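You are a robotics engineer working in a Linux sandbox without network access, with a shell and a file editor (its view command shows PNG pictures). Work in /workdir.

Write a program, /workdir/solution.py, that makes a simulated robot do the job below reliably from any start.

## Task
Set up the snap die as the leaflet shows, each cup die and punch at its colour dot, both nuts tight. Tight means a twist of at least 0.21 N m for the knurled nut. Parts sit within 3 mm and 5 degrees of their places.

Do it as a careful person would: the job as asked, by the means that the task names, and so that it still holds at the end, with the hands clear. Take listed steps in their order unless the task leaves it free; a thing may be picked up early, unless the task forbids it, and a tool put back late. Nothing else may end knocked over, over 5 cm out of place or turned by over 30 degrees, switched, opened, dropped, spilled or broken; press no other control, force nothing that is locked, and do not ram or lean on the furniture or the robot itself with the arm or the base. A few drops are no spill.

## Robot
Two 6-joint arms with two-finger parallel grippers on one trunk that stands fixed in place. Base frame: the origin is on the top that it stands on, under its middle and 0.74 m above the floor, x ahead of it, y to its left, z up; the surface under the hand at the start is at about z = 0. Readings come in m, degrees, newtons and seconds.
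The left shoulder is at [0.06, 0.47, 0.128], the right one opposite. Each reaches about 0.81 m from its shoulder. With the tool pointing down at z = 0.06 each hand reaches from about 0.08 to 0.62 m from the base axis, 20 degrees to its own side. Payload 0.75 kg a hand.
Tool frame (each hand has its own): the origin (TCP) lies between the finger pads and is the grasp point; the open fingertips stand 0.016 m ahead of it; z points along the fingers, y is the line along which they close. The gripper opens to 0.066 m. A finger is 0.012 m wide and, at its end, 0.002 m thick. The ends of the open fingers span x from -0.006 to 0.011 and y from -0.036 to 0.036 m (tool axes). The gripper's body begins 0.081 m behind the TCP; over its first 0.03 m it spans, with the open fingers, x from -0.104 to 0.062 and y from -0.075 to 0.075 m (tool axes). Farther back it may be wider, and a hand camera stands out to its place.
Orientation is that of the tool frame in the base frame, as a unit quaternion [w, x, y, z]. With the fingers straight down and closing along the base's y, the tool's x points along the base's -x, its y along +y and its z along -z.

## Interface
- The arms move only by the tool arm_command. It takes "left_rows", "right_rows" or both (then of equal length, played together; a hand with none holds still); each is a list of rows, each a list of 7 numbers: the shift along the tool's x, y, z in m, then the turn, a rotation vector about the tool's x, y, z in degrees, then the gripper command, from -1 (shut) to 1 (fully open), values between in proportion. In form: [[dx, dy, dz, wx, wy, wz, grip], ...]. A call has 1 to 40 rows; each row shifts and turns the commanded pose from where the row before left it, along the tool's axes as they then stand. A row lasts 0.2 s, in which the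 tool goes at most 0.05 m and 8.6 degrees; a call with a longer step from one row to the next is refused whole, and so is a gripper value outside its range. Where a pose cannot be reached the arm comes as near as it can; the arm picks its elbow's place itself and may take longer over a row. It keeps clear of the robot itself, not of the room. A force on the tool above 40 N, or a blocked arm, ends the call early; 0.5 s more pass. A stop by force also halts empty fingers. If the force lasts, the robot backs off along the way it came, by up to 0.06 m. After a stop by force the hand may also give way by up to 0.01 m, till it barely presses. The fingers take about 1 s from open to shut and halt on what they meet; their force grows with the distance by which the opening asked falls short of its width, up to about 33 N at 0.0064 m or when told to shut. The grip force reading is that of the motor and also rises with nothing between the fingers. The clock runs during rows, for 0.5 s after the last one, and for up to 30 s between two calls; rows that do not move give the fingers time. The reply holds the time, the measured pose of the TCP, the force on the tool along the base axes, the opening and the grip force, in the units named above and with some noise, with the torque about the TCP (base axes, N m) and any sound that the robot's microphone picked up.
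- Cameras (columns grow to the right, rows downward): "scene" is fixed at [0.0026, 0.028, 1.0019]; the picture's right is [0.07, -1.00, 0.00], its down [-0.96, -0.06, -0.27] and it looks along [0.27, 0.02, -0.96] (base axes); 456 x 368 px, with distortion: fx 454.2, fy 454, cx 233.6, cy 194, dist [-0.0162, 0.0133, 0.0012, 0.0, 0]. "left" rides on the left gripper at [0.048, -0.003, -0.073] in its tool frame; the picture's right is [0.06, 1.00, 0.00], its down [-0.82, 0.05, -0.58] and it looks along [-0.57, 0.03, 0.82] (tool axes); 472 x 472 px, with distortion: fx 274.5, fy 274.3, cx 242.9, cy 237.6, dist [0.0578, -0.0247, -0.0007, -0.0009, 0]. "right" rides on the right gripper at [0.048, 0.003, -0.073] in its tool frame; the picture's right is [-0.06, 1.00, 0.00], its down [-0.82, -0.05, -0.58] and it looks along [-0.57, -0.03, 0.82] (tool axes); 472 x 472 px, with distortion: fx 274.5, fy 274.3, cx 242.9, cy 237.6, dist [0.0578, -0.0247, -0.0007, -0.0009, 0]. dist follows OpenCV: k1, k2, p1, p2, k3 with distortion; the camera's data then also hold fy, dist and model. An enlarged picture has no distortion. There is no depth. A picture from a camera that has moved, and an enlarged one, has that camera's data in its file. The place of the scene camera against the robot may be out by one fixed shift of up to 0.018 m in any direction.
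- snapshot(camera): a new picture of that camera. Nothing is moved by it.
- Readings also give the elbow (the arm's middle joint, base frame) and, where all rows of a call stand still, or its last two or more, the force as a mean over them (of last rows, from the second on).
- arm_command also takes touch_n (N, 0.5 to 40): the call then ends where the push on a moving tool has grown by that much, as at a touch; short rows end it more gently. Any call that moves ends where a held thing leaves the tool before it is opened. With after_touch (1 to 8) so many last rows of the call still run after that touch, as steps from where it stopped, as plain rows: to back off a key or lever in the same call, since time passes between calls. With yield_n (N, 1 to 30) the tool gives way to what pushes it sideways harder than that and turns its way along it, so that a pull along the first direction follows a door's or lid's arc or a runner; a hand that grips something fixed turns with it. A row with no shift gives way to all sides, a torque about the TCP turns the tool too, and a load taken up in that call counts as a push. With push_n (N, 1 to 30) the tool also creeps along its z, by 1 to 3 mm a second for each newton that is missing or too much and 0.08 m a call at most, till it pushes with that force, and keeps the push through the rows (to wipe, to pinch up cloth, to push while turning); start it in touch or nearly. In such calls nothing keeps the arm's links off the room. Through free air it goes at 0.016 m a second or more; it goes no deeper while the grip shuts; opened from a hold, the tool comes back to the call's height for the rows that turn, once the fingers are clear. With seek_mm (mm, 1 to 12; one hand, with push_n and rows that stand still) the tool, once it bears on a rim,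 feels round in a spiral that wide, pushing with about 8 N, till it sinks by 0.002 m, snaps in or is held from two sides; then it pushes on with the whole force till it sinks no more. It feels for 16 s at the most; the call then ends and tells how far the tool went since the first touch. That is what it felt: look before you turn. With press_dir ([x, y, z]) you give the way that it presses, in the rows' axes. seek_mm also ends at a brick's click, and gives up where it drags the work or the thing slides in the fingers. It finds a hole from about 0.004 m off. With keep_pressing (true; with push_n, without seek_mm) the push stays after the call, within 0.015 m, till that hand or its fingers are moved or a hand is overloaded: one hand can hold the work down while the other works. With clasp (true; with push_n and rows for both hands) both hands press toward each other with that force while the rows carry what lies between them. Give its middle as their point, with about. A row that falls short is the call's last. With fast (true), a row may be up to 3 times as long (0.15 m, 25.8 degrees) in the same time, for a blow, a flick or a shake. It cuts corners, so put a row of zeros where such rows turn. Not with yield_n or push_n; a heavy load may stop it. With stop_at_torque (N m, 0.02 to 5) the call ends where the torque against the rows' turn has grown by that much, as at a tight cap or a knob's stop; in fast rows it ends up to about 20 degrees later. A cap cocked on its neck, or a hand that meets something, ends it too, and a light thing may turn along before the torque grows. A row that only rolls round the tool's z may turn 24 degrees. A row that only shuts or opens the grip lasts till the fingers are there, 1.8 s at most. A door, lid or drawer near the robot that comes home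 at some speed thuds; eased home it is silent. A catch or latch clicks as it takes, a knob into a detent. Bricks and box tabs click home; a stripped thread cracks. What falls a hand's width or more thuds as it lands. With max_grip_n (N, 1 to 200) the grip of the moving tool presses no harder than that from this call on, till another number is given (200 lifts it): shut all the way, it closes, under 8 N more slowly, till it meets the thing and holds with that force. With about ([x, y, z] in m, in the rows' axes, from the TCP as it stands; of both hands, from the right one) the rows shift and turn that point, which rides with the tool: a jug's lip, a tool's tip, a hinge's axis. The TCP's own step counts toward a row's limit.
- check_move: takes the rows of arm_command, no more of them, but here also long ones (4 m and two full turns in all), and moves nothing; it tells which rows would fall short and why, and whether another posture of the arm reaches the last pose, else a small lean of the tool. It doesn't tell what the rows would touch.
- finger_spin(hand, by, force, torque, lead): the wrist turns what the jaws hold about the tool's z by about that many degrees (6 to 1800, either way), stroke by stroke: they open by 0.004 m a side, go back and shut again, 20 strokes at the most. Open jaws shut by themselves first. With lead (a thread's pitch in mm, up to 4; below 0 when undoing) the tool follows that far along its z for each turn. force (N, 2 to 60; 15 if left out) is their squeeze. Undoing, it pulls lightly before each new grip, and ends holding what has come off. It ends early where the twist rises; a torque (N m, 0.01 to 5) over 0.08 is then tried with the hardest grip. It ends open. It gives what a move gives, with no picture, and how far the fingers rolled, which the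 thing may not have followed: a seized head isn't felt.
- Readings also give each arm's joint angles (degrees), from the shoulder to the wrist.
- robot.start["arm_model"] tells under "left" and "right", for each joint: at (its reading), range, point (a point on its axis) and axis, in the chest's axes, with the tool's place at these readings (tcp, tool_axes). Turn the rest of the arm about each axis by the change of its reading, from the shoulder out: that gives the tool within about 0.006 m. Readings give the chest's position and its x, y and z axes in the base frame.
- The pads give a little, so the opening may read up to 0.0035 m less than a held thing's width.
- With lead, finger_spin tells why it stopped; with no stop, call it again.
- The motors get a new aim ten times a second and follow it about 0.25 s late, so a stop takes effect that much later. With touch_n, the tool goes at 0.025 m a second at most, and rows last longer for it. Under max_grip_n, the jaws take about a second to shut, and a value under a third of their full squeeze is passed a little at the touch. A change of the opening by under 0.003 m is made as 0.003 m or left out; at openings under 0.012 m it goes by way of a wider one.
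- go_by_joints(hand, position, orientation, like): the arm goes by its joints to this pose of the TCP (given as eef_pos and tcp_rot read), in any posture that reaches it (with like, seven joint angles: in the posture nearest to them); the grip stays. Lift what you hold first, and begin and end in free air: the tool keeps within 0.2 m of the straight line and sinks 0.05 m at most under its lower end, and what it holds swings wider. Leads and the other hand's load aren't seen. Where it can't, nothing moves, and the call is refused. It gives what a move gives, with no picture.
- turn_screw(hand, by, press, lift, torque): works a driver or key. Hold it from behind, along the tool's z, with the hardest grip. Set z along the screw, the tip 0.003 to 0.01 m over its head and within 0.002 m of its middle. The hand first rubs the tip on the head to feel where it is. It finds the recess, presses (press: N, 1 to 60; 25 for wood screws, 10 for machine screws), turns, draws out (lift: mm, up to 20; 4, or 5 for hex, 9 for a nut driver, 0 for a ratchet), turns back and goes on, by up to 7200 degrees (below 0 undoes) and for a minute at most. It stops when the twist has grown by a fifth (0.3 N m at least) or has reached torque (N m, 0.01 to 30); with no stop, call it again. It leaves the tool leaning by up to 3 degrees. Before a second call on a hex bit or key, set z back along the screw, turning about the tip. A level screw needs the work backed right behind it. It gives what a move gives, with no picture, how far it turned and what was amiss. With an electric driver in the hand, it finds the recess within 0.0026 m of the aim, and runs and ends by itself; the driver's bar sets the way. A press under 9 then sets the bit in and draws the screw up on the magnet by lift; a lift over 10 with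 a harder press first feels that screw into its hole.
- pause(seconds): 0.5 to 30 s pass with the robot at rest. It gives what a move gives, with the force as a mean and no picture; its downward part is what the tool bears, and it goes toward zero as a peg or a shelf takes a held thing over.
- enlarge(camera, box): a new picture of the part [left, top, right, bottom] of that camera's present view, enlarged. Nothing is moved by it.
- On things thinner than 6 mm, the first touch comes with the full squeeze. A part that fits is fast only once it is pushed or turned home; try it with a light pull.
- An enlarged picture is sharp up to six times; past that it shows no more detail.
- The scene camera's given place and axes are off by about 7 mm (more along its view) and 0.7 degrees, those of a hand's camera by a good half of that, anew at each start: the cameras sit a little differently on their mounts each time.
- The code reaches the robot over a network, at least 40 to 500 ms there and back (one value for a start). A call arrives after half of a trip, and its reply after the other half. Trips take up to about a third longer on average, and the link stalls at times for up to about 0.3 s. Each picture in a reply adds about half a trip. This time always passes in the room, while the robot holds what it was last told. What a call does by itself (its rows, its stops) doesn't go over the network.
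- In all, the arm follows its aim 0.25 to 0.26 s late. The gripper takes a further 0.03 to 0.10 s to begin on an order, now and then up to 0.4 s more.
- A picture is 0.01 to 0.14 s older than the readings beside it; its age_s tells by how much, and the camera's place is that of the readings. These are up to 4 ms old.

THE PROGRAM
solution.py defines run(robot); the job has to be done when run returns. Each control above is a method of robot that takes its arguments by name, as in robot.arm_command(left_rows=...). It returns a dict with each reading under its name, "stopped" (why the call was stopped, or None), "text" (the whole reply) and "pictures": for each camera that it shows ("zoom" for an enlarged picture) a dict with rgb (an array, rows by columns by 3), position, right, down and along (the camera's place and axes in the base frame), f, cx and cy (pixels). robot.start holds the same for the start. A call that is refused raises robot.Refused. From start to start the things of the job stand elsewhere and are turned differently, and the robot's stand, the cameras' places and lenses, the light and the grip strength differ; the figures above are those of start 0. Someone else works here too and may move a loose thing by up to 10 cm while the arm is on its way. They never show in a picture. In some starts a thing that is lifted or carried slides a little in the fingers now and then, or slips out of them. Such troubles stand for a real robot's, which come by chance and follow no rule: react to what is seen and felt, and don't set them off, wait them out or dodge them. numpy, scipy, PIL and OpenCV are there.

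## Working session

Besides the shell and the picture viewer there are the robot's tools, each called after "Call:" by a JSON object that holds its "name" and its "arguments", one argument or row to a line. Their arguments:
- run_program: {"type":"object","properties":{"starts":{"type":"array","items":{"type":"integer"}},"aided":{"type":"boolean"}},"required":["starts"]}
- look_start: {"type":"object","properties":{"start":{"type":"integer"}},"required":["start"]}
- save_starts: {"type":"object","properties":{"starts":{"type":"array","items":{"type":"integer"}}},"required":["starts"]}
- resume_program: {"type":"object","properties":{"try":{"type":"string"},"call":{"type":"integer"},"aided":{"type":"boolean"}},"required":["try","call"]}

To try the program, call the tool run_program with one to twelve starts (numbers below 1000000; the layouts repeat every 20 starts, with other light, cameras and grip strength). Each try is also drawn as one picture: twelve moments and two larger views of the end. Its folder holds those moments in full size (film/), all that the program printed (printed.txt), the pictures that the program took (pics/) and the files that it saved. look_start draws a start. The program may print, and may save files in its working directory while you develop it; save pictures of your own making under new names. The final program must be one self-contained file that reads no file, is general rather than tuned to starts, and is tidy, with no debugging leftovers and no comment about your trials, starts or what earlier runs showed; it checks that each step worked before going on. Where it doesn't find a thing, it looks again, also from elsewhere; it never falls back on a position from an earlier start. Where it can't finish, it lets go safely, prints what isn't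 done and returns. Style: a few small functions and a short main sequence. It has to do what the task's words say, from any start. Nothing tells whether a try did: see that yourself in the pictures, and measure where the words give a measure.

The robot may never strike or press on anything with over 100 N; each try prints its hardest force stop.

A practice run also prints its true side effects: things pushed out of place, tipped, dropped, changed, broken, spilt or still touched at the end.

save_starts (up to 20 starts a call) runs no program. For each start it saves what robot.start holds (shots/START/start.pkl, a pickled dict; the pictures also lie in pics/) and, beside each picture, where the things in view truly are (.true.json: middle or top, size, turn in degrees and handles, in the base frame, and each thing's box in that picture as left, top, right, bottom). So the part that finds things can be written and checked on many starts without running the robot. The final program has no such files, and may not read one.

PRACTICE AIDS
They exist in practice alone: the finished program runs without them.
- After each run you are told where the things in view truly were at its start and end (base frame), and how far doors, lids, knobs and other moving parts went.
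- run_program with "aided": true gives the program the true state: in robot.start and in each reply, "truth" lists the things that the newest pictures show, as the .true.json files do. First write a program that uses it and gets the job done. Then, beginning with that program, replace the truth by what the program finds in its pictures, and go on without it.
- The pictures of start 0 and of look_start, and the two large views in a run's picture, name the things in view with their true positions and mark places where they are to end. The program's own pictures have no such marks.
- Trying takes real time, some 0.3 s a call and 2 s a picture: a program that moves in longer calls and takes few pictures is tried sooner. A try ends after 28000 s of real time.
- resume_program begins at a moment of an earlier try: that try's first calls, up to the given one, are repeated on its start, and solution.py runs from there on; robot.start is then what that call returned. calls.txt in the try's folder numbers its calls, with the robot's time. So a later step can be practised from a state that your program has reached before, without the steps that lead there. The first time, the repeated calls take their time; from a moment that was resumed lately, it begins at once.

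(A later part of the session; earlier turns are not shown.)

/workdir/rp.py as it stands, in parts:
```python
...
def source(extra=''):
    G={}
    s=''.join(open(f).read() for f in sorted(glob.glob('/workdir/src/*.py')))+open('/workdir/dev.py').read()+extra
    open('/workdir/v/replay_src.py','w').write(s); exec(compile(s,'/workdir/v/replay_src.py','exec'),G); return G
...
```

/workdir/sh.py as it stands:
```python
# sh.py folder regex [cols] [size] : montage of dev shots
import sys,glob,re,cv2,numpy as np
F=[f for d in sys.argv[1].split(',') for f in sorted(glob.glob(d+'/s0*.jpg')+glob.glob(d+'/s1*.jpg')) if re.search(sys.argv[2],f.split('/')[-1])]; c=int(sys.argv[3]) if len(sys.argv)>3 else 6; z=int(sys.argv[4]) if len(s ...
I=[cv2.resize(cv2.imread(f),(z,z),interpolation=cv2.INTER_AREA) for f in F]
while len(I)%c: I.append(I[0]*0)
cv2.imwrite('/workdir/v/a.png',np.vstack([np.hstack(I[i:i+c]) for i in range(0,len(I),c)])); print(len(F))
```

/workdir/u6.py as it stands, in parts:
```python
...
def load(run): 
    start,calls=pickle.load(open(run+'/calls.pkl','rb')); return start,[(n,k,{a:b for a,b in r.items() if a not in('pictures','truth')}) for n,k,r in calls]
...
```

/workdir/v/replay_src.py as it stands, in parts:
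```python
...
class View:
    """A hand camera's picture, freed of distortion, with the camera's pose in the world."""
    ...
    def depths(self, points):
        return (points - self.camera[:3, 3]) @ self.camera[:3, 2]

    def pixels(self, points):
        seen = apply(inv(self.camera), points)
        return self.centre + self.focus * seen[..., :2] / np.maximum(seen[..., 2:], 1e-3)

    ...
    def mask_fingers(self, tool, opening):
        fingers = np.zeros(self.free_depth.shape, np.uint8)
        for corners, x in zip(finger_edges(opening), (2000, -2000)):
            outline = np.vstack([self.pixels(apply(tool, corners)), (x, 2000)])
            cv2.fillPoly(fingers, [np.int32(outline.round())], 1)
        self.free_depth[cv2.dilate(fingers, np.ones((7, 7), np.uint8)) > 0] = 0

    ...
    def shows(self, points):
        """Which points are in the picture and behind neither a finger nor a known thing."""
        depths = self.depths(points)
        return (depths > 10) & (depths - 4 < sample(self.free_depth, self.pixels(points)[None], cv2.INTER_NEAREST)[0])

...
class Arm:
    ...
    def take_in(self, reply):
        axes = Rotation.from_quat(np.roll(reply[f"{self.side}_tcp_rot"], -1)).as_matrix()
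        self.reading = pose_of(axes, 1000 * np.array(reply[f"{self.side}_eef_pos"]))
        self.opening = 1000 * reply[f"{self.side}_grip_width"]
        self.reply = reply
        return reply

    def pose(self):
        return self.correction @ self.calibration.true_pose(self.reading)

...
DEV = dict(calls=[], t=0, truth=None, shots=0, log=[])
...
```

View /workdir/v/a.png

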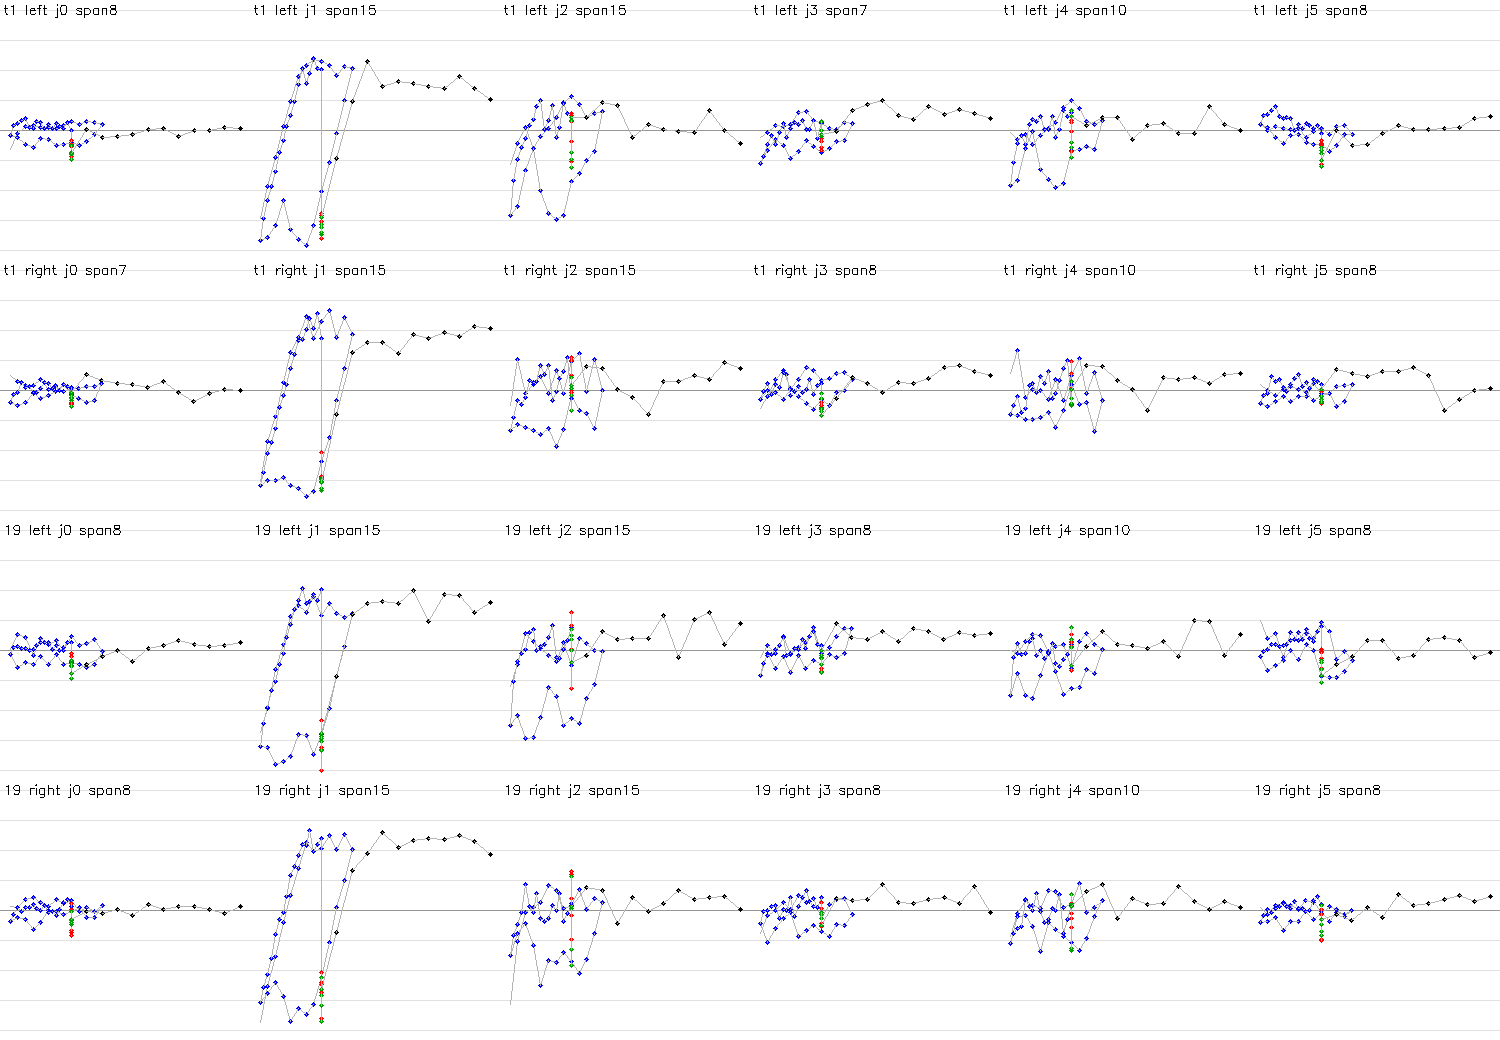

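```bash
cd /workdir && for s in 3 7 13 17 19; do echo "#### $s"; grep -E "find .*cup|>>|TROUBLE it|TROUBLE the|seek|spin|NOT SE|lower|cup die \[" runs/012_start$s/log.txt | sed 's/stopped in row/stop/; s/(.* hand): the force on the tool changed.*tool got/TOUCH/; s/; the commanded pose.*//; s/the twist at the wrist rose to the torque asked for/TORQUE/g; s/the left tool went since the first touch//;s/the right tool went since the first touch//' | awk '{k=$2 $3 $4 $5 $6 $7 $8; if(k!=p)print; p=k}' | cut -c1-130; done
```

```text
#### 3
38/77 find red cup die 0.22 E(25.5 -122.9 -1.6) t1:0
38/77 find yellow cup die 0.78 E(-0.2 0.5 -0.2) t3:0
38/77 find green cup die 0.29 E(-1.9 0.4 -3.1) t4:0
38/77 == yellow cup die [-57.1 144.2 26.8]
47/127 TROUBLE it is not where it was
62/156 find red cup die 0.31 E(-46.8 -122.1 1.6) t2:90
62/156 find yellow cup die 0.49 E(-0.7 0.3 -3.5) t88:90
62/156 find green cup die 0.34 E(-46.6 -190.4 1.9) t1:90
62/156 == yellow cup die [11.3 142.8 15.7]
66/179   >> stop 3 (left hand): the force on the tool passed its limit at 43 N (the readings are from after the stop)
67/181   >> stop 6 (left hand): the force on the tool passed its limit at 40 N (the readings are from after the stop)
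69/183   >> None stops so far: 2, the hardest at 43 N
84/212 lower 15 stop 5 TOUCH [-7.2 -1.0 29.8] [0.9 2.0 0.2]
85/218 seek [-6.0 -1.1 20.7] : [-0.0009, 0.0007, -0.01] / stops so far: 2, the hardest at 43 N / stop 2 (left hand): it sank and b
86/219   >> None stops so far: 2, the hardest at 43 N
105/251 find red cup die 0.35 E(-22.0 20.0 -13.1) t3:0
105/251 == red cup die [-30.2 19.2 24.9]
105/251 == green cup die [-29.6 -47.3 25.9]
106/273   >> None stops so far: 2, the hardest at 43 N
129/319 lower 16 None [28.9 -0.1 40.8] [-0.3 0.3 6.2]
130/326 seek [29.2 3.4 29.1] : [0.0001, 0.0037, -0.0113] / stops so far: 2, the hardest at 43 N / stop 2 (right hand): it sank and
131/327   >> None stops so far: 2, the hardest at 43 N
159/379 lower 79 None [-8.2 84.9 37.5] [0.3 0.6 4.3]
160/380   >> None stops so far: 2, the hardest at 43 N
184/421 lower 79 None [-7.7 -87.5 52.7] [-0.1 3.3 3.5]
185/423   >> None stops so far: 2, the hardest at 43 N
211/465 lower 34 stop 4 TOUCH [-3.3 1.6 105.4] [-3.1 5.5 -4.1]
212/475 seek [-7.9 -0.5 74.8] : [-0.0055, -0.0006, -0.0299] / stops so far: 2, the hardest at 43 N / stop 2 (left hand): it sank a
213/476   >> None stops so far: 2, the hardest at 43 N
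235/514 lower 43 None [-7.1 0.8 53.1] [0.1 1.3 0.6]
236/515   >> None stops so far: 2, the hardest at 43 N
261/556 lower 43 None [-6.2 -33.2 56.8] [-0.2 1.0 1.2]
262/557   >> None stops so far: 2, the hardest at 43 N
285/594 lower 43 stop 4 TOUCH [-7.2 33.9 89.6] [-1.5 -3.3 -1.0]
286/612 seek [-13.9 36.3 84.3] : [-0.0078, 0.0009, -0.005] / stops so far: 2, the hardest at 43 N
287/613   >> None stops so far: 2, the hardest at 43 N
296/626 lower 43 stop 5 TOUCH [-5.6 33.6 89.9] [-1.4 -2.2 0.5]
297/644 seek [-11.9 32.3 84.2] : [-0.0073, -0.0026, -0.0055] / stops so far: 2, the hardest at 43 N
298/645   >> None stops so far: 2, the hardest at 43 N
307/658 lower 43 stop 5 TOUCH [-6.0 35.9 82.4] [0.1 -1.2 1.1]
308/660   >> None stops so far: 2, the hardest at 43 N
333/704 lower 7.18 stop 3 TOUCH [-99.4 -0.4 8.5] [0.4 1.0 1.6]
334/706   >> None stops so far: 2, the hardest at 43 N
357/749 lower 18 stop 4 TOUCH [-9.9 85.4 104.8] [-3.1 6.2 -2.2]
358/777 spin [-13.9 84.5 106.0] the grip shut on nothing heard: thud / stops so far: 2, the hardest at 43 N / fingers rolled: 180.
359/778   >> None stops so far: 2, the hardest at 43 N
363/782 NOT SEATED
364/787   >> None stops so far: 2, the hardest at 43 N
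384/820 lower 18 stop 5 TOUCH [-8.6 -84.4 97.1] [0.4 -0.3 1.1]
385/881 spin [-8.9 -86.5 94.8] None stops so far: 2, the hardest at 43 N / fingers rolled: 1080.0 / strokes: 7
386/941 spin [-8.9 -87.6 93.1] None stops so far: 2, the hardest at 43 N / fingers rolled: 900.0 / strokes: 6
387/996 spin [-8.0 -85.7 91.1] TORQUE stops so far: 2, the hardest at 43 N / fingers rolled: 231.0 / strokes: 5 / stopped: TORQUE
388/997   >> None stops so far: 2, the hardest at 43 N
392/1001 NOT SEATED
393/1005   >> None stops so far: 2, the hardest at 43 N
#### 7
38/79 find red cup die 0.24 E(0.0 1.3 -2.4) t3:0
38/79 find yellow cup die 0.76 E(-0.4 -0.5 -0.7) t2:0
38/79 find green cup die 0.33 E(-0.2 1.7 -3.2) t4:0
38/79 == yellow cup die [-109.2 158.6 26.3]
55/142 lower 15 None [-7.8 -1.1 22.7] [0.8 -1.6 1.3]
75/177 find red cup die 0.33 E(-21.5 21.1 -12.4) t1:0
75/177 find green cup die 0.40 E(-0.8 0.5 -1.0) t4:0
75/177 == red cup die [-29.6 21.0 25.6]
75/177 == green cup die [-80.5 353.6 26.0]
95/228 lower 15 None [-7.8 -35.7 29.0] [0.4 0.8 -0.5]
96/246 seek [-6.6 -37.4 17.3] : [-0.0002, -0.0011, -0.0001]
125/302 lower 16 None [28.7 0.7 37.5] [0.8 0.8 -0.4]
130/308 NOT SEATED
147/344 lower 79 stop 17 TOUCH [-8.0 84.8 31.5] [-0.5 -0.4 1.4]
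174/393 lower 79 None [-10.9 -87.8 43.8] [1.7 -3.1 2.8]
201/444 lower 34 None [-7.9 0.4 77.0] [-3.1 -2.3 3.2]
224/483 lower 43 None [-8.0 0.4 55.1] [-0.3 1.3 1.9]
249/527 lower 43 None [-8.0 -33.1 53.4] [0.0 0.5 1.0]
270/565 lower 43 None [-6.8 35.7 54.4] [-1.7 0.9 1.7]
292/602 lower 7.47 stop 3 TOUCH [-100.3 -0.8 8.6] [-0.1 0.3 1.0]
316/647 lower 18 stop 5 TOUCH [-7.3 84.5 97.7] [0.5 -0.6 2.0]
317/712 spin [-12.0 86.5 91.8] None fingers rolled: 900.0 / strokes: 6
318/781 spin [-10.3 86.1 95.5] None fingers rolled: 531.0 / strokes: 7
319/848 spin [-10.3 87.2 95.1] None fingers rolled: 361.0 / strokes: 4
320/919 spin [1.1 79.3 102.6] it turns too hard, or the strokes slip, at about 0.31 N m fingers rolled: 381.0 / strokes: 7 / stopp
349/972 lower 18 stop 5 TOUCH [-7.7 -84.6 98.4] [-0.9 -1.9 -0.5]
350/1035 spin [-8.7 -86.6 91.1] None fingers rolled: 1080.0 / strokes: 7
351/1096 spin [-8.5 -86.2 89.8] None fingers rolled: 900.0 / strokes: 6
352/1138 spin [-6.5 -85.3 91.3] TORQUE fingers rolled: 225.0 / strokes: 4 / stopped: TORQUE
#### 13
38/76 find red cup die 0.27 E(0.8 1.3 -1.6) t4:0
38/76 find yellow cup die 0.73 E(-0.9 0.6 -0.9) t3:0
38/76 find green cup die 0.33 E(13.5 -581.7 -11.4) t91:0
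38/76 == yellow cup die [-68.7 165.5 26.1]
59/143 lower 15 stop 4 TOUCH [-8.3 -0.8 25.9] [-1.5 2.2 -1.1]
79/176 find red cup die 0.35 E(-21.8 21.2 -12.1) t2:0
79/176 find green cup die 0.34 E(-21.5 -46.6 -12.4) t2:0
79/176 == red cup die [-29.9 21.1 25.9]
79/176 == green cup die [-29.6 -46.7 25.6]
101/239 lower 16 None [29.0 0.1 33.2] [0.0 1.1 -0.2]
127/282 lower 79 stop 6 TOUCH [-9.5 85.2 86.2] [-1.4 1.6 -0.5]
128/288 seek [-10.4 87.0 74.8] : [-0.001, 0.0017, -0.0113] / stop 2 (left hand): it sank and bears again, or is held from two side
153/331 lower 79 None [-7.4 -87.1 48.2] [1.4 0.3 4.8]
179/373 lower 34 None [-7.6 -0.5 76.5] [0.5 -1.3 -0.9]
205/417 lower 43 None [-6.8 -0.0 57.2] [-0.5 -1.7 1.3]
210/422 NOT SEATED
231/459 lower 43 stop 4 TOUCH [-9.4 -34.2 91.8] [-3.4 -3.0 -1.7]
232/471 seek [3.7 -37.9 85.6] : [0.0112, -0.0061, -0.0036]
240/482 lower 43 stop 4 TOUCH [-7.9 -34.5 89.9] [-1.0 -4.2 -1.6]
241/492 seek [-14.5 -29.4 87.7] : [-0.0079, 0.0046, -0.002]
251/506 lower 43 stop 10 TOUCH [-4.3 -37.7 59.2] [-1.1 -3.9 1.1]
277/560 lower 43 stop 5 TOUCH [-4.9 31.4 90.2] [-2.5 -4.4 -2.5]
278/578 seek [-5.6 41.7 84.6] : [-0.0015, 0.0073, -0.0055]
288/594 lower 43 None [-7.5 34.0 58.0] [-0.1 1.3 7.5]
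303/619   >> stop 4 (right hand): the held thing left the tool
303/619 TROUBLE the grip missed
321/651 lower 6.90 None [-100.1 0.4 8.8] [-0.6 1.6 1.2]
344/694 lower 18 stop 4 TOUCH [-7.3 85.4 97.9] [-1.3 4.0 -2.9]
345/741 spin [-12.8 85.2 106.7] the grip shut on nothing fingers rolled: 240.0 / strokes: 4 / stopped: the grip shut on nothing
350/747 NOT SEATED
367/781 lower 18 stop 5 TOUCH [-7.4 -85.7 97.9] [-1.5 -2.9 -3.5]
368/843 spin [-8.6 -86.0 96.1] None fingers rolled: 980.0 / strokes: 6
369/904 spin [-9.4 -86.6 93.7] None fingers rolled: 900.0 / strokes: 6
370/964 spin [-6.1 -85.0 98.5] TORQUE fingers rolled: 461.0 / strokes: 5 / stopped: TORQUE
#### 17
38/69 find red cup die 0.70 E(0.6 -1.0 -1.4) t3:0
38/69 find yellow cup die 0.82 E(-0.4 -1.1 -2.1) t3:0
38/69 find green cup die 0.31 E(-1.0 -0.0 -1.1) t4:0
38/69 == red cup die [-156.3 160.2 16.6]
55/128 lower 15 None [-8.0 33.3 19.6] [2.5 -1.1 2.3]
60/132 == yellow cup die [-107.2 136.1 24.9]
66/144 TROUBLE it is not under the hand
66/144 == yellow cup die [-107.3 137.5 25.9]
74/158 TROUBLE it is not where it was
89/182 find yellow cup die 0.73 E(-0.1 -0.7 -3.1) t4:0
89/182 find green cup die 0.35 E(-21.4 -80.8 -12.4) t1:0
89/182 == yellow cup die [-82.8 73.2 23.9]
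109/222 lower 15 stop 5 TOUCH [-8.1 -0.5 21.3] [2.2 1.9 3.7]
114/227 == green cup die [-29.5 -46.8 25.6]
130/263 lower 16 None [29.0 0.4 31.2] [-0.9 0.2 4.4]
135/269 NOT SEATED
156/306 lower 79 None [-9.2 85.9 36.0] [-1.3 2.9 3.5]
180/344 lower 79 None [-7.4 -87.1 46.2] [3.7 -3.6 4.9]
206/387 lower 34 stop 7 TOUCH [-7.8 -0.2 88.6] [-3.0 -2.9 -3.2]
207/406 seek [-7.9 -0.6 75.4] : [-0.0009, -0.0008, -0.0003]
232/442 lower 43 None [-7.9 1.4 64.9] [-1.4 -0.9 1.7]
254/476 lower 43 None [-7.0 -33.5 52.4] [-0.4 0.7 2.0]
279/512 lower 43 stop 5 TOUCH [-7.0 32.0 90.6] [-3.5 -5.3 -2.5]
280/530 seek [-6.2 38.8 84.4] : [-0.0024, 0.0034, -0.0046]
290/544 lower 43 None [-6.6 34.0 60.2] [0.1 1.7 2.2]
311/574 lower 6.98 None [-99.5 0.7 8.8] [0.8 1.4 1.0]
334/613 lower 18 stop 5 TOUCH [-7.6 85.5 97.5] [-1.5 2.9 -5.0]
335/680 spin [-10.3 87.0 105.1] None fingers rolled: 541.0 / strokes: 8
336/752 spin [-10.8 87.7 101.3] None fingers rolled: 730.0 / strokes: 5
337/824 spin [-8.7 83.7 104.8] the grip shut on nothing fingers rolled: 463.0 / strokes: 4 / stopped: the grip shut on nothing
361/861 lower 18 stop 4 TOUCH [-6.7 -85.0 103.7] [-0.8 -1.8 -1.1]
362/883 spin [-6.4 -87.8 105.7] the grip shut on nothing heard: thud / fingers rolled: 180.0 / strokes: 2 / stopped: the grip shut
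367/888 NOT SEATED
#### 19
38/71 find red cup die 0.64 E(0.5 -0.7 -3.1) t3:0
38/71 find yellow cup die 0.60 E(-0.1 0.0 -1.3) t1:0
38/71 find green cup die 0.35 E(85.6 -558.3 -2.4) t92:0
38/71 == red cup die [-86.3 180.2 23.9]
55/129 lower 15 None [-7.7 33.1 21.7] [2.2 -1.0 2.2]
60/134 == yellow cup die [-140.0 142.1 16.7]
82/169 lower 15 None [-8.2 -0.2 21.0] [3.3 -2.3 2.7]
87/174 == green cup die [-59.1 -417.8 10.5]
108/234 lower 16 stop 5 TOUCH [29.3 1.7 41.8] [0.8 0.7 1.0]
109/240 seek [29.5 -0.1 30.9] : [-0.0005, -0.0024, -0.0112] / stop 2 (right hand): it sank and bears again, or is held from two si
137/286 lower 79 None [-8.2 84.6 38.1] [2.5 -0.3 1.1]
166/334 lower 79 stop 7 TOUCH [-8.7 -85.0 82.1] [0.3 2.6 -3.8]
192/375 lower 34 None [-7.8 0.3 77.0] [-0.9 -0.6 -0.2]
217/409 lower 43 stop 5 TOUCH [-2.6 -3.2 92.4] [-3.2 -5.4 -2.6]
218/423 seek [4.4 -9.2 86.8] : [0.0059, -0.0073, -0.0029]
228/436 lower 43 stop 5 TOUCH [-6.9 -3.4 88.5] [-2.5 -2.5 -1.9]
229/446 seek [-12.2 5.3 87.1] : [-0.0059, 0.0076, -0.001]
239/460 lower 43 stop 7 TOUCH [-7.9 -4.1 85.2] [-0.7 -2.3 -1.0]
240/464 seek [-6.4 -3.7 78.3] : [0.0004, -0.0012, -0.0066] / stop 2 (right hand): it sank and bears again, or is held from two sid
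245/468 NOT SEATED
267/503 lower 43 stop 5 TOUCH [-7.3 -32.8 87.2] [-3.2 -3.3 -2.2]
268/523 seek [-7.9 -33.7 51.9] : [-0.0006, -0.0017, -0.0003]
294/562 lower 43 stop 5 TOUCH [-8.4 37.8 89.6] [0.1 -0.9 -0.1]
295/572 seek [-6.6 36.7 62.0] : [0.0008, -0.0012, -0.0277] / stop 2 (right hand): it sank and bears again, or is held from two sid
318/609 lower 8.53 stop 3 TOUCH [-100.1 -1.3 9.1] [1.0 1.9 1.9]
344/654 lower 18 stop 5 TOUCH [-7.1 85.4 97.3] [1.0 -1.5 2.7]
345/715 spin [-7.4 85.6 92.8] None fingers rolled: 900.0 / strokes: 6
346/794 spin [-10.0 88.7 90.4] None fingers rolled: 720.0 / strokes: 5
347/858 spin [-8.3 87.4 88.6] None fingers rolled: 284.0 / strokes: 6
348/889 spin [12.3 92.2 83.6] the grip shut on nothing fingers rolled: 180.0 / strokes: 2 / stopped: the grip shut on nothing
375/933 lower 18 stop 5 TOUCH [-7.9 -84.1 98.4] [1.0 2.2 3.8]
376/996 spin [-8.1 -87.2 97.8] None fingers rolled: 1070.0 / strokes: 7
377/1057 spin [-8.0 -87.8 94.8] None fingers rolled: 900.0 / strokes: 6
378/1103 spin [-7.6 -84.8 95.8] TORQUE fingers rolled: 236.0 / strokes: 5 / stopped: TORQUE
```

```bash
cd /workdir && awk -F/ '$1>=204 && $1<=245' runs/012_start19/log.txt | grep -v ' die 0' | sed 's/stopped in row/stop/; s/(.* hand): the force on the tool changed.*tool got/TOUCH/; s/; the commanded pose.*//' | cut -c1-130; python sh.py runs/012_start19 's02(0[3-9]|[123].|4[0-5])_(inhand|seated|track)' 6 260; python - <<'EOF'
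import pickle
s,c=pickle.load(open('runs/012_start19/calls.pkl','rb'))
for n,k,r in c[-4:]:
    if r.get('pictures'): print([t for t in r['truth'] if 'nut' in t['name']])
print(c[377][2]['text'])
EOF
```

```text
205/392 grasp [-0.9 0.6 0.5 0.2 -0.3 -0.2]
207/394 lifted 20.50 [2.3 -0.0 56.0]
210/400 inhand 0.84 32.68 [-0.5 0.0 -0.3 -0.8 -0.4 0.0]
210/400 lineup [2.1 -2.2 -3.1 -1.2 -0.4 0.2] E(-0.9 0.7 -1.9) t1:1
212/402 inhand 0.76 30.15 [-0.2 0.0 -0.1 0.1 4.7 -0.0]
212/402 lineup [0.0 2.2 -1.5 4.7 -0.0 0.2] E(-1.0 -1.1 -1.6) t5:1
214/404 inhand 0.78 25.22 [0.1 -0.1 0.2 -0.2 -4.6 -0.0]
214/404 lineup [5.7 -4.6 5.6 -4.1 -1.0 -0.4] E(-0.2 0.8 -1.6) t4:4
216/407 inhand 0.71 25.97 [-0.1 -0.0 0.0 -0.2 0.1 -0.0]
216/407 lineup [-5.8 1.7 -3.7 -0.5 0.7 0.3] E(-0.5 1.1 -2.3) t1:1
217/409 lower 43 stop 5 TOUCH [-2.6 -3.2 92.4] [-3.2 -5.4 -2.6]
218/423 seek [4.4 -9.2 86.8] the right tool went since the first touch: [0.0059, -0.0073, -0.0029]
221/427 inhand 0.53 11.85 [-1.9 -0.2 -0.0 0.4 -2.9 0.1]
221/427 lineup [-1.5 -4.9 -6.5 -3.5 0.6 0.1] E(0.2 -1.6 -4.6) t4:17
223/429 inhand 0.62 21.47 [0.4 0.1 -0.6 -0.9 3.4 -0.1]
223/429 lineup [-0.1 2.1 -2.4 3.2 -0.9 0.1] E(-0.5 -3.7 -4.6) t3:13
225/431 inhand 0.61 20.30 [0.6 -0.1 -0.7 1.6 -0.9 -0.0]
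225/431 lineup [0.3 -0.2 7.3 0.1 1.2 -0.3] E(0.2 -3.8 -3.3) t1:15
227/434 inhand 0.60 20.23 [0.2 -0.0 -0.5 0.7 2.2 0.0]
227/434 lineup [0.2 1.9 -0.4 1.7 0.8 0.3] E(0.4 -4.2 -3.6) t2:16
228/436 lower 43 stop 5 TOUCH [-6.9 -3.4 88.5] [-2.5 -2.5 -1.9]
229/446 seek [-12.2 5.3 87.1] the right tool went since the first touch: [-0.0059, 0.0076, -0.001]
232/450 inhand 0.59 20.50 [-0.7 0.3 0.0 -1.7 4.2 0.0]
232/450 lineup [-0.2 0.9 3.3 4.6 -2.1 -0.0] E(-0.8 -5.9 -4.4) t5:21
234/452 inhand 0.62 22.76 [-0.1 -0.2 -0.0 0.1 1.9 -0.0]
234/452 lineup [0.2 2.6 -0.6 1.7 0.2 0.1] E(-0.3 -5.8 -5.4) t2:26
236/455 inhand 0.53 18.19 [0.1 -0.1 -0.3 0.1 3.9 -0.0]
236/455 lineup [0.1 2.0 1.1 4.2 0.0 -0.1] E(-0.1 -7.2 -5.2) t4:27
238/457 inhand 0.43 11.80 [0.2 0.1 -0.4 -1.1 4.0 0.2]
238/457 lineup [0.1 4.3 -4.3 3.7 -0.8 0.1] E(-0.7 -8.7 -4.8) t4:32
239/460 lower 43 stop 7 TOUCH [-7.9 -4.1 85.2] [-0.7 -2.3 -1.0]
240/464 seek [-6.4 -3.7 78.3] the right tool went since the first touch: [0.0004, -0.0012, -0.0066] / stop 2 (right hand): it sank
245/468 seated 0.18 0.39 [-0.3 -0.5 -1.2 -0.5 -0.3 0.0] E(6.0 -9.0 -23.0) t0:82
245/468 NOT SEATED
245/468 == green punch [17.9 -235.2 51.5]
14
[{'name': 'knurled nut', 'centre': [0.307, 0.04, 0.099], 'size': [0.029, 0.028, 0.014], 'yaw': 21.0, 'tilt': 0, 'foot_top_z': [0.092, 0.106]}, {'name': 'knurled nut', 'centre': [0.307, -0.13, 0.099], 'size': [0.029, 0.028, 0.014], 'yaw': -126.0, 'tilt': 0, 'foot_top_z': [0.092, 0.106]}]
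time_s: 1103.0
left_eef_pos: [0.2302, 0.3239, 0.2045]
left_tcp_rot: [0.026, 0.284, 0.959, 0.013]
left_wrist_force: [-0.2, -0.2, 0.5]
left_mean force: [0.01, 0.08, -0.09]
left_ft_torque: [-0.02, -0.03, -0.01]
left_grip_width: 0.0659
left_gripper_force: 0.0
left_joint angles: [43.1, -26.8, 0.0, 120.4, -2.7, 84.5, 10.3]
left_elbow: [0.0001, 0.5261, 0.4232]
right_eef_pos: [0.3048, -0.1293, 0.1182]
right_tcp_rot: [-0.006, -0.687, 0.727, 0.008]
right_wrist_force: [-1.0, -0.1, -0.5]
right_mean force: [0.62, 0.29, 0.36]
right_ft_torque: [0.05, -0.02, -0.03]
right_grip_width: 0.0416
right_gripper_force: 0.0
right_joint angles: [53.8, 14.7, 0.0, 91.8, 1.0, 74.1, -33.3]
right_elbow: [0.1391, -0.3621, 0.403]
chest position: [-0.0001, -0.0001, 0.128]
chest axes: [[1.0, 0.0, 0.0], [0.0, 1.0, 0.0], [0.0, 0.0, 1.0]]
fingers rolled: 236.0
strokes: 5
stopped: the twist at the wrist rose to the torque asked for
```

View /workdir/v/a.png

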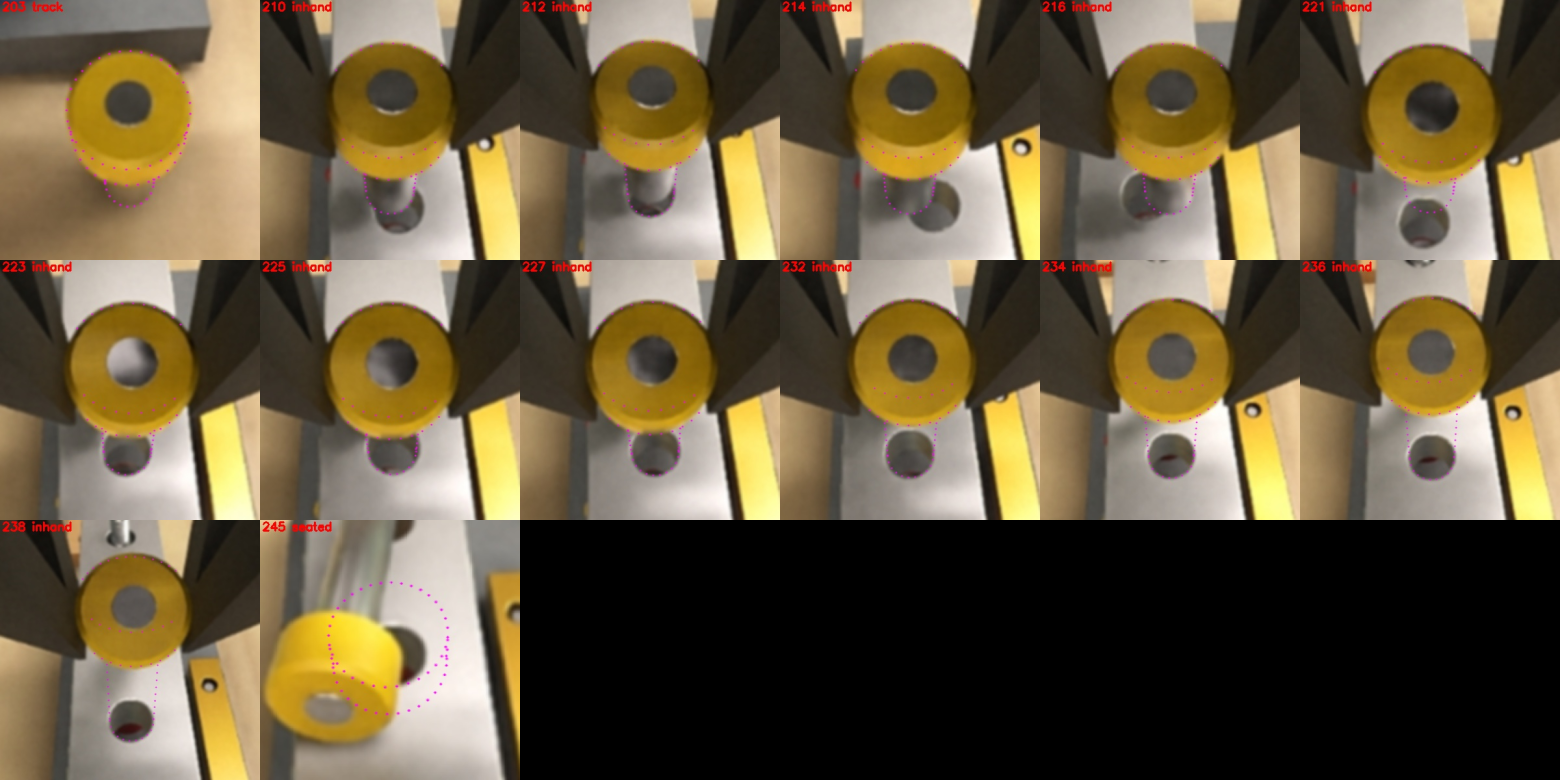

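```bash
cd /workdir && mkdir -p data && cp -r src data/src012 && cat > mkds.py <<'EOF'
# mkds.py run...: dataset of all snapshots with calibrated cameras and truths
import rp,sys,pickle,re,numpy as np
for run in sys.argv[1:]:
    G=rp.load('runs/'+run,37); globals().update(G)
    for arm in bench.arms: arm.correction=np.eye(4)
    start=DEV['start']; B=np.array([t['centre'] for t in start['truth'] if t['name']=='die bolster'][0])*[1000,1000,0]
    tags={}
    for l in open('runs/'+run+'/log.txt'):
        m=re.match(r'(\d+)/\d+ (inspect|track|inhand|seated|learn)',l)
        if m: tags[int(m[1])]=m[2]
    out=[]; lastr=start
    for i,(n,k,r) in enumerate(calls):
        if n!='snapshot': lastr=r; continue
        arm=bench.arms[k['camera']=='right']; arm.take_in(lastr)
        out.append(dict(i=i+1,tag=tags.get(i+1,'look'),side=arm.side,pic=r['pictures'][arm.side],tool=arm.pose(),mount=arm.mount,white=arm.white,opening=arm.opening,
            truth=[dict(name=t['name'],c=np.array(t['centre'])*1000-B,tilt=t['tilt'],yaw=t['yaw'],size=t['size']) for t in r['truth'] if 'tilt' in t]))
    pickle.dump(out,open('data/'+run+'.pkl','wb')); print(run,len(out))
EOF
(python mkds.py 012_start1 012_start3 012_start7 & python mkds.py 012_start13 012_start17 012_start19; wait)
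cat > dl.py <<'EOF'
import rp,pickle,numpy as np,cv2,sys,time
G=rp.source(); globals().update(G)
def data(run): return pickle.load(open('data/'+run+'.pkl','rb'))
def mkview(d):
    v=View(dict(d['pic'],rgb=cv2.imdecode(d['pic']['rgb'],1)),d['tool']@d['mount'],d['white']); v.mask_fingers(d['tool'],d['opening']); return v
def grid(I,c,f='v/a.png'):
    I=list(I)
    while len(I)%c: I.append(I[0]*0)
    cv2.imwrite(f,np.vstack([np.hstack(I[i:i+c]) for i in range(0,len(I),c)]))
def crop(v,p,r=30,size=150,im=None):
    u=v.pixels(p); s=r*v.focus[0]/v.depths(p); im=v.rgb[...,::-1] if im is None else im
    M=np.array([[-2*s/size,0,u[0]+s],[0,-2*s/size,u[1]+s]]); return np.uint8(np.clip(cv2.warpAffine(im,M,(size,size),flags=cv2.WARP_INVERSE_MAP|cv2.INTER_CUBIC),0,255))
EOF
cat > u9.py <<'EOF'
from dl import *
rows=[]
for run in ('012_start3','012_start7','012_start13'):
    D=data(run)[:9]; V=[mkview(d) for d in D]; T={tuple(t['c'].round()):t for d in D for t in d['truth'] if t['name']=='cup die'}
    for t in T.values():
        rows+=[crop(v,t['c'],28,140) if v.shows(t['c'][None])[0] else np.zeros((140,140,3),np.uint8) for v in V]
grid(rows,9)
EOF
python u9.py
```

```text
Traceback (most recent call last):
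  File "/workdir/mkds.py", line 8, in <module>
    for l in open('runs/'+run+'/log.txt'):
                  ~~~~~~~^~~~
TypeError: can only concatenate str (not "function") to str
Traceback (most recent call last):
  File "/workdir/mkds.py", line 8, in <module>
    for l in open('runs/'+run+'/log.txt'):
                  ~~~~~~~^~~~
TypeError: can only concatenate str (not "function") to str
Traceback (most recent call last):
  File "/workdir/u9.py", line 4, in <module>
    D=data(run)[:9]; V=[mkview(d) for d in D]; T={tuple(t['c'].round()):t for d in D for t in d['truth'] if t['name']=='cup die'}
      ~~~~^^^^^
  File "/workdir/dl.py", line 3, in data
    def data(run): return pickle.load(open('data/'+run+'.pkl','rb'))
                                      ~~~~^^^^^^^^^^^^^^^^^^^^^^^^^
FileNotFoundError: [Errno 2] No such file or directory: 'data/012_start3.pkl'
```

View /workdir/v/a.png

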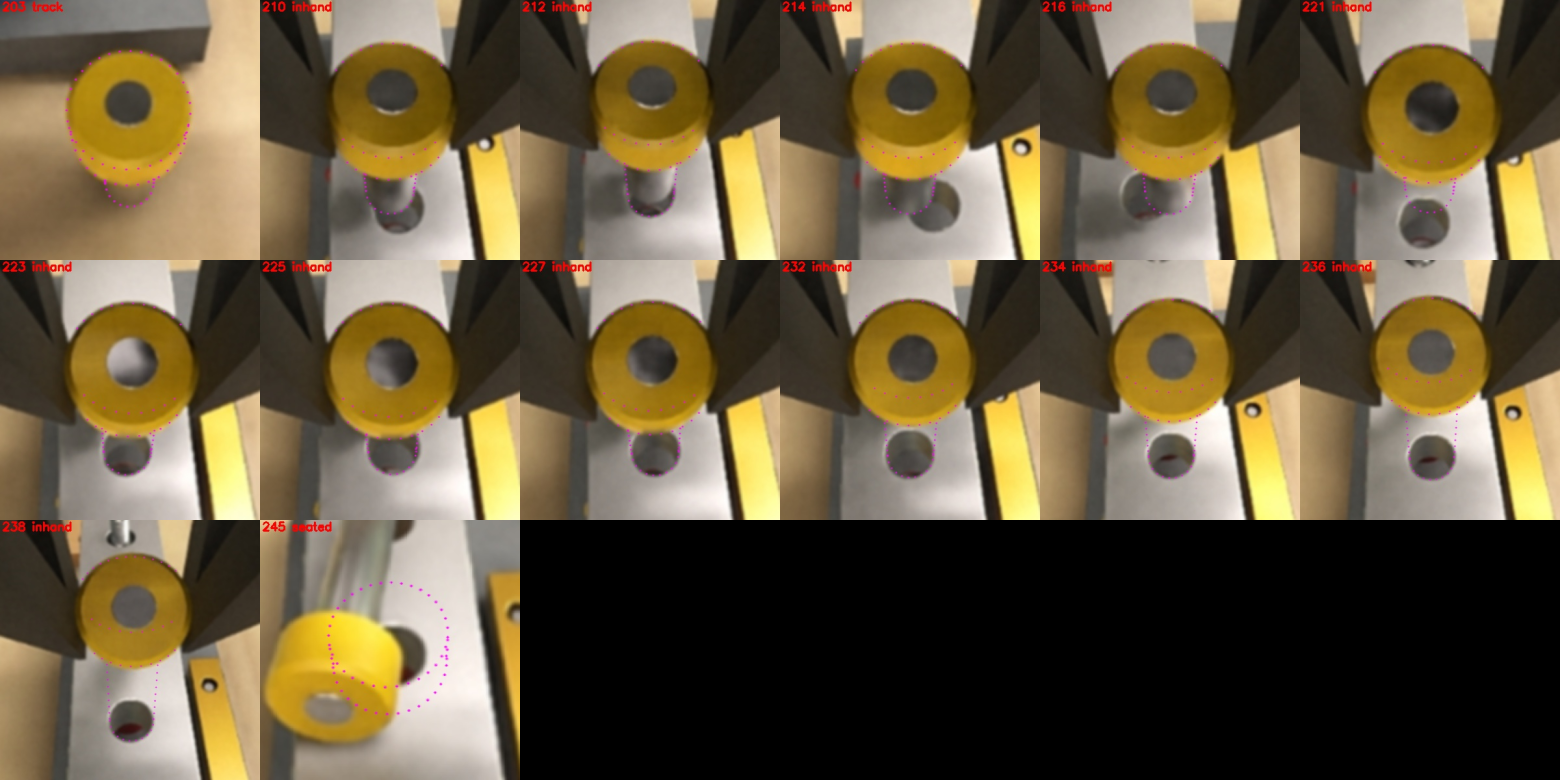

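```bash
cd /workdir && sed -i 's/\brun\b/rn/g' mkds.py && (python mkds.py 012_start1 012_start3 012_start7 & python mkds.py 012_start13 012_start17 012_start19; wait) && sed -i 's/for run in/for rn in/; s/data(run)/data(rn)/' u9.py && python u9.py && echo done
```

```text
012_start1 99
012_start3 118
012_start7 99
012_start13 109
012_start17 105
012_start19 103
done
```

View /workdir/v/a.png

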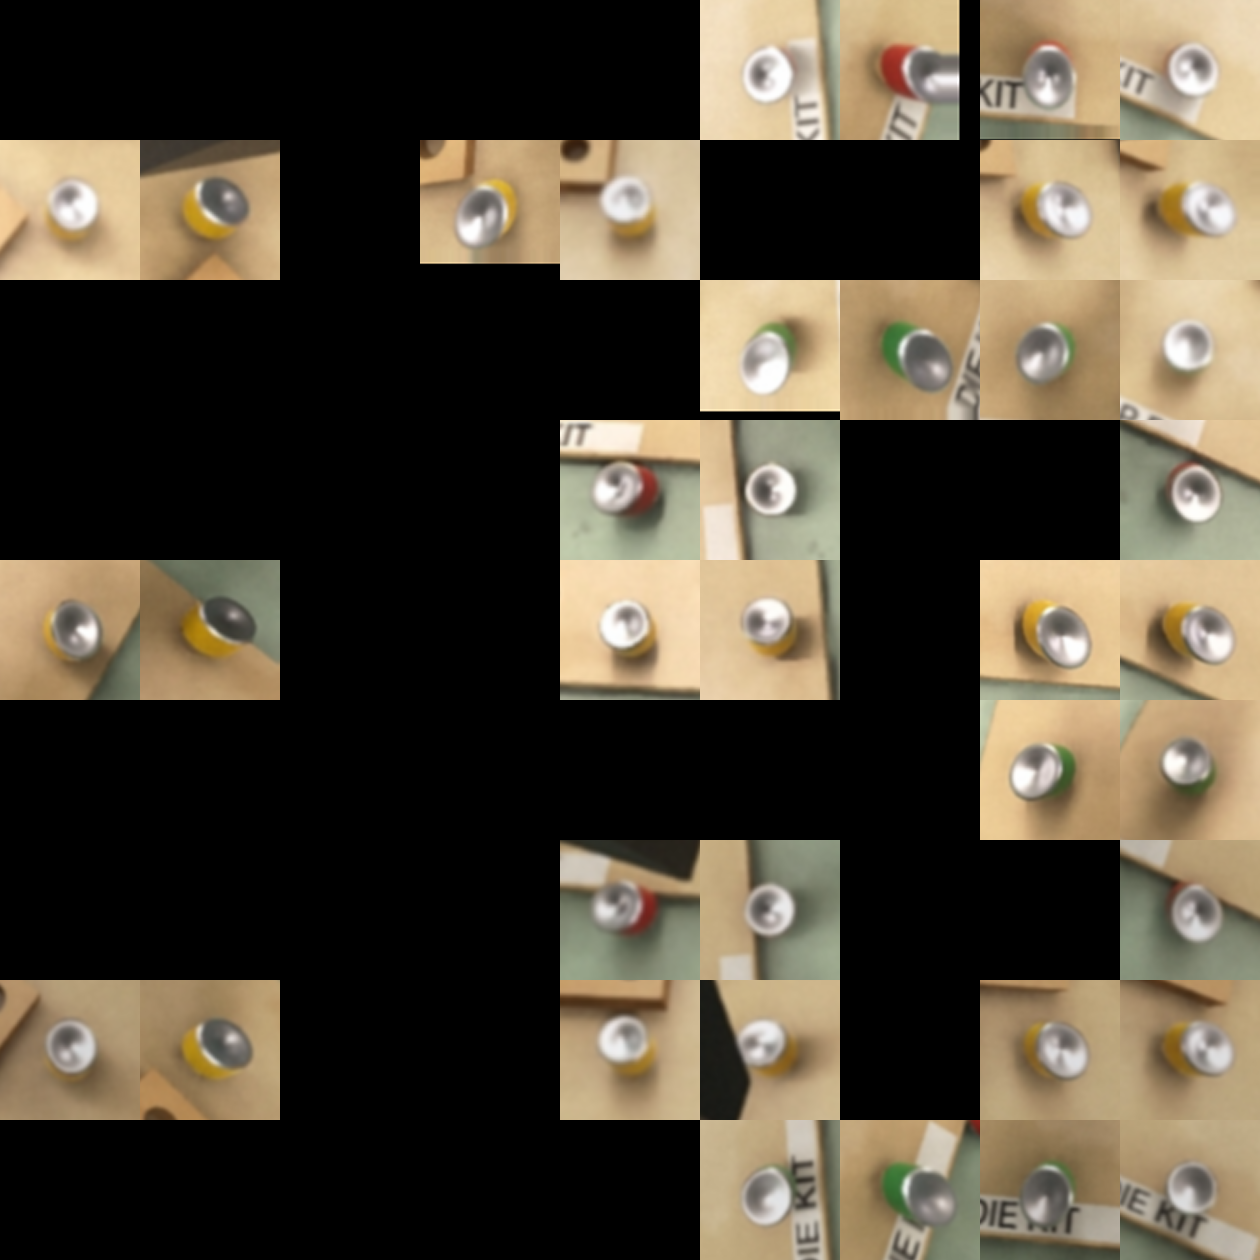

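```bash
cd /workdir && awk -F/ '$1>=39 && $1<=92' runs/012_start3/log.txt | grep -v -e ' die 0' -e 'so far' | sed 's/stopped in row/stop/; s/(.* hand): the force on the tool changed.*tool got/TOUCH/; s/; the commanded pose.*//' | cut -c1-150; cat > u10.py <<'EOF'
from dl import *
start,calls=pickle.load(open('runs/012_start3/calls.pkl','rb')); D=data('012_start3')
for i in range(63,70):
    n,k,r=calls[i]
    if n=='arm_command': print(i+1,len(k['left_rows']),r['left_eef_pos'],r['left_joint angles'],r['left_wrist_force'],(r['stopped'] or '')[:30])
for d in D:
    if 39<d['i']<72: print(d['i'],[(t['c'].round(),t['tilt']) for t in d['truth'] if t['name']=='cup die' and t['c'][1]<200])
grid([cv2.imdecode(d['pic']['rgb'],1)[::-1,::-1,::-1] for d in D if d['i'] in (41,64,68)],3)
EOF
python u10.py
```

```text
41/114 inspect 0.06 0.00 E(-67.0 -7.4 3.4) t3:90
43/118 inspect 0.06 0.00 E(-73.5 9.5 2.3) t3:90
45/123 inspect 0.06 0.00 E(-91.3 3.4 2.8) t3:90
47/127 inspect 0.06 0.00 E(-73.1 -8.3 3.0) t3:90
47/127 TROUBLE it is not where it was
62/156 == yellow cup die [11.3 142.8 15.7]
64/168 inspect 0.79 0.73 E(0.1 0.1 -3.6) t89:90
64/168 move left True 4.26 [1.7 141.6 26.1] [0.7 -0.0 -0.7 26.1] [-13.5 3.2 52.1]
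68/181 track 0.45 E(0.1 1.4 -3.1) t88:90
72/189 grasp [0.3 -0.3 -1.0 -0.0 0.4 0.1]
74/192 lifted 18.70 [12.1 0.0 28.2]
77/201 inhand 0.73 24.84 [2.7 0.2 -1.7 -0.1 -2.4 0.1]
77/201 lineup [-0.5 -0.1 1.3 1.5 2.4 -0.1] E(2.0 -0.6 -0.9) t3:0
79/204 inhand 0.79 28.12 [0.5 -0.1 -1.2 0.1 0.0 -0.1]
79/204 lineup [0.8 -2.2 1.5 -0.3 0.2 0.2] E(1.2 0.1 -0.0) t0:3
81/207 inhand 0.84 30.31 [0.1 0.0 -0.2 -0.0 0.0 0.0]
81/207 lineup [1.3 -0.1 -0.9 0.1 0.2 -0.1] E(0.7 0.1 -0.6) t0:3
83/210 inhand 0.83 29.88 [0.1 0.0 -0.2 -0.0 0.2 0.0]
83/210 lineup [0.8 1.1 0.6 -0.1 -0.4 -0.1] E(1.3 -0.1 -0.1) t0:3
84/212 lower 15 stop 5 TOUCH [-7.2 -1.0 29.8] [0.9 2.0 0.2]
90/223 seated 0.46 0.81 [0.6 -0.9 -0.6 -0.5 0.2 0.0] E(0.0 1.0 -0.5) t0:0
65 14 [0.3162, 0.0782, 0.0875] [75.1, 20.6, 0.0, 103.9, -59.2, 58.7, -66.5] [-14.0, 20.0, 26.3] 
66 6 [0.3177, 0.0797, 0.087] [74.8, 20.5, 0.0, 104.1, -59.5, 58.6, -68.9] [-7.1, 8.7, 6.0] stopped in row 3 (left hand): 
67 6 [0.3163, 0.0798, 0.0853] [75.1, 20.6, 0.0, 104.4, -59.7, 58.5, -65.4] [-0.2, -1.5, -0.9] stopped in row 6 (left hand): 
69 6 [0.3174, 0.0771, 0.0525] [74.7, 24.5, 0.0, 105.0, -61.3, 55.5, -64.6] [-0.3, -0.1, 1.0] 
70 7 [0.3177, 0.0814, 0.0473] [74.4, 24.8, 0.0, 105.4, -61.0, 55.5, -65.1] [-0.2, -0.8, 2.0] 
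41 [(array([ 17., 143.,  19.]), 90)]
43 [(array([ 17., 143.,  19.]), 90)]
45 [(array([ 17., 143.,  19.]), 90)]
47 [(array([ 17., 143.,  19.]), 90)]
50 [(array([ 17., 143.,  19.]), 90)]
52 [(array([ 17., 143.,  19.]), 90)]
54 [(array([ 17., 143.,  19.]), 90)]
56 [(array([ 17., 143.,  19.]), 90)]
58 [(array([ 17., 143.,  19.]), 90)]
60 [(array([ 17., 143.,  19.]), 90)]
62 [(array([ 17., 143.,  19.]), 90)]
64 [(array([ 17., 143.,  19.]), 90)]
68 [(array([ 17., 143.,  19.]), 90)]
```

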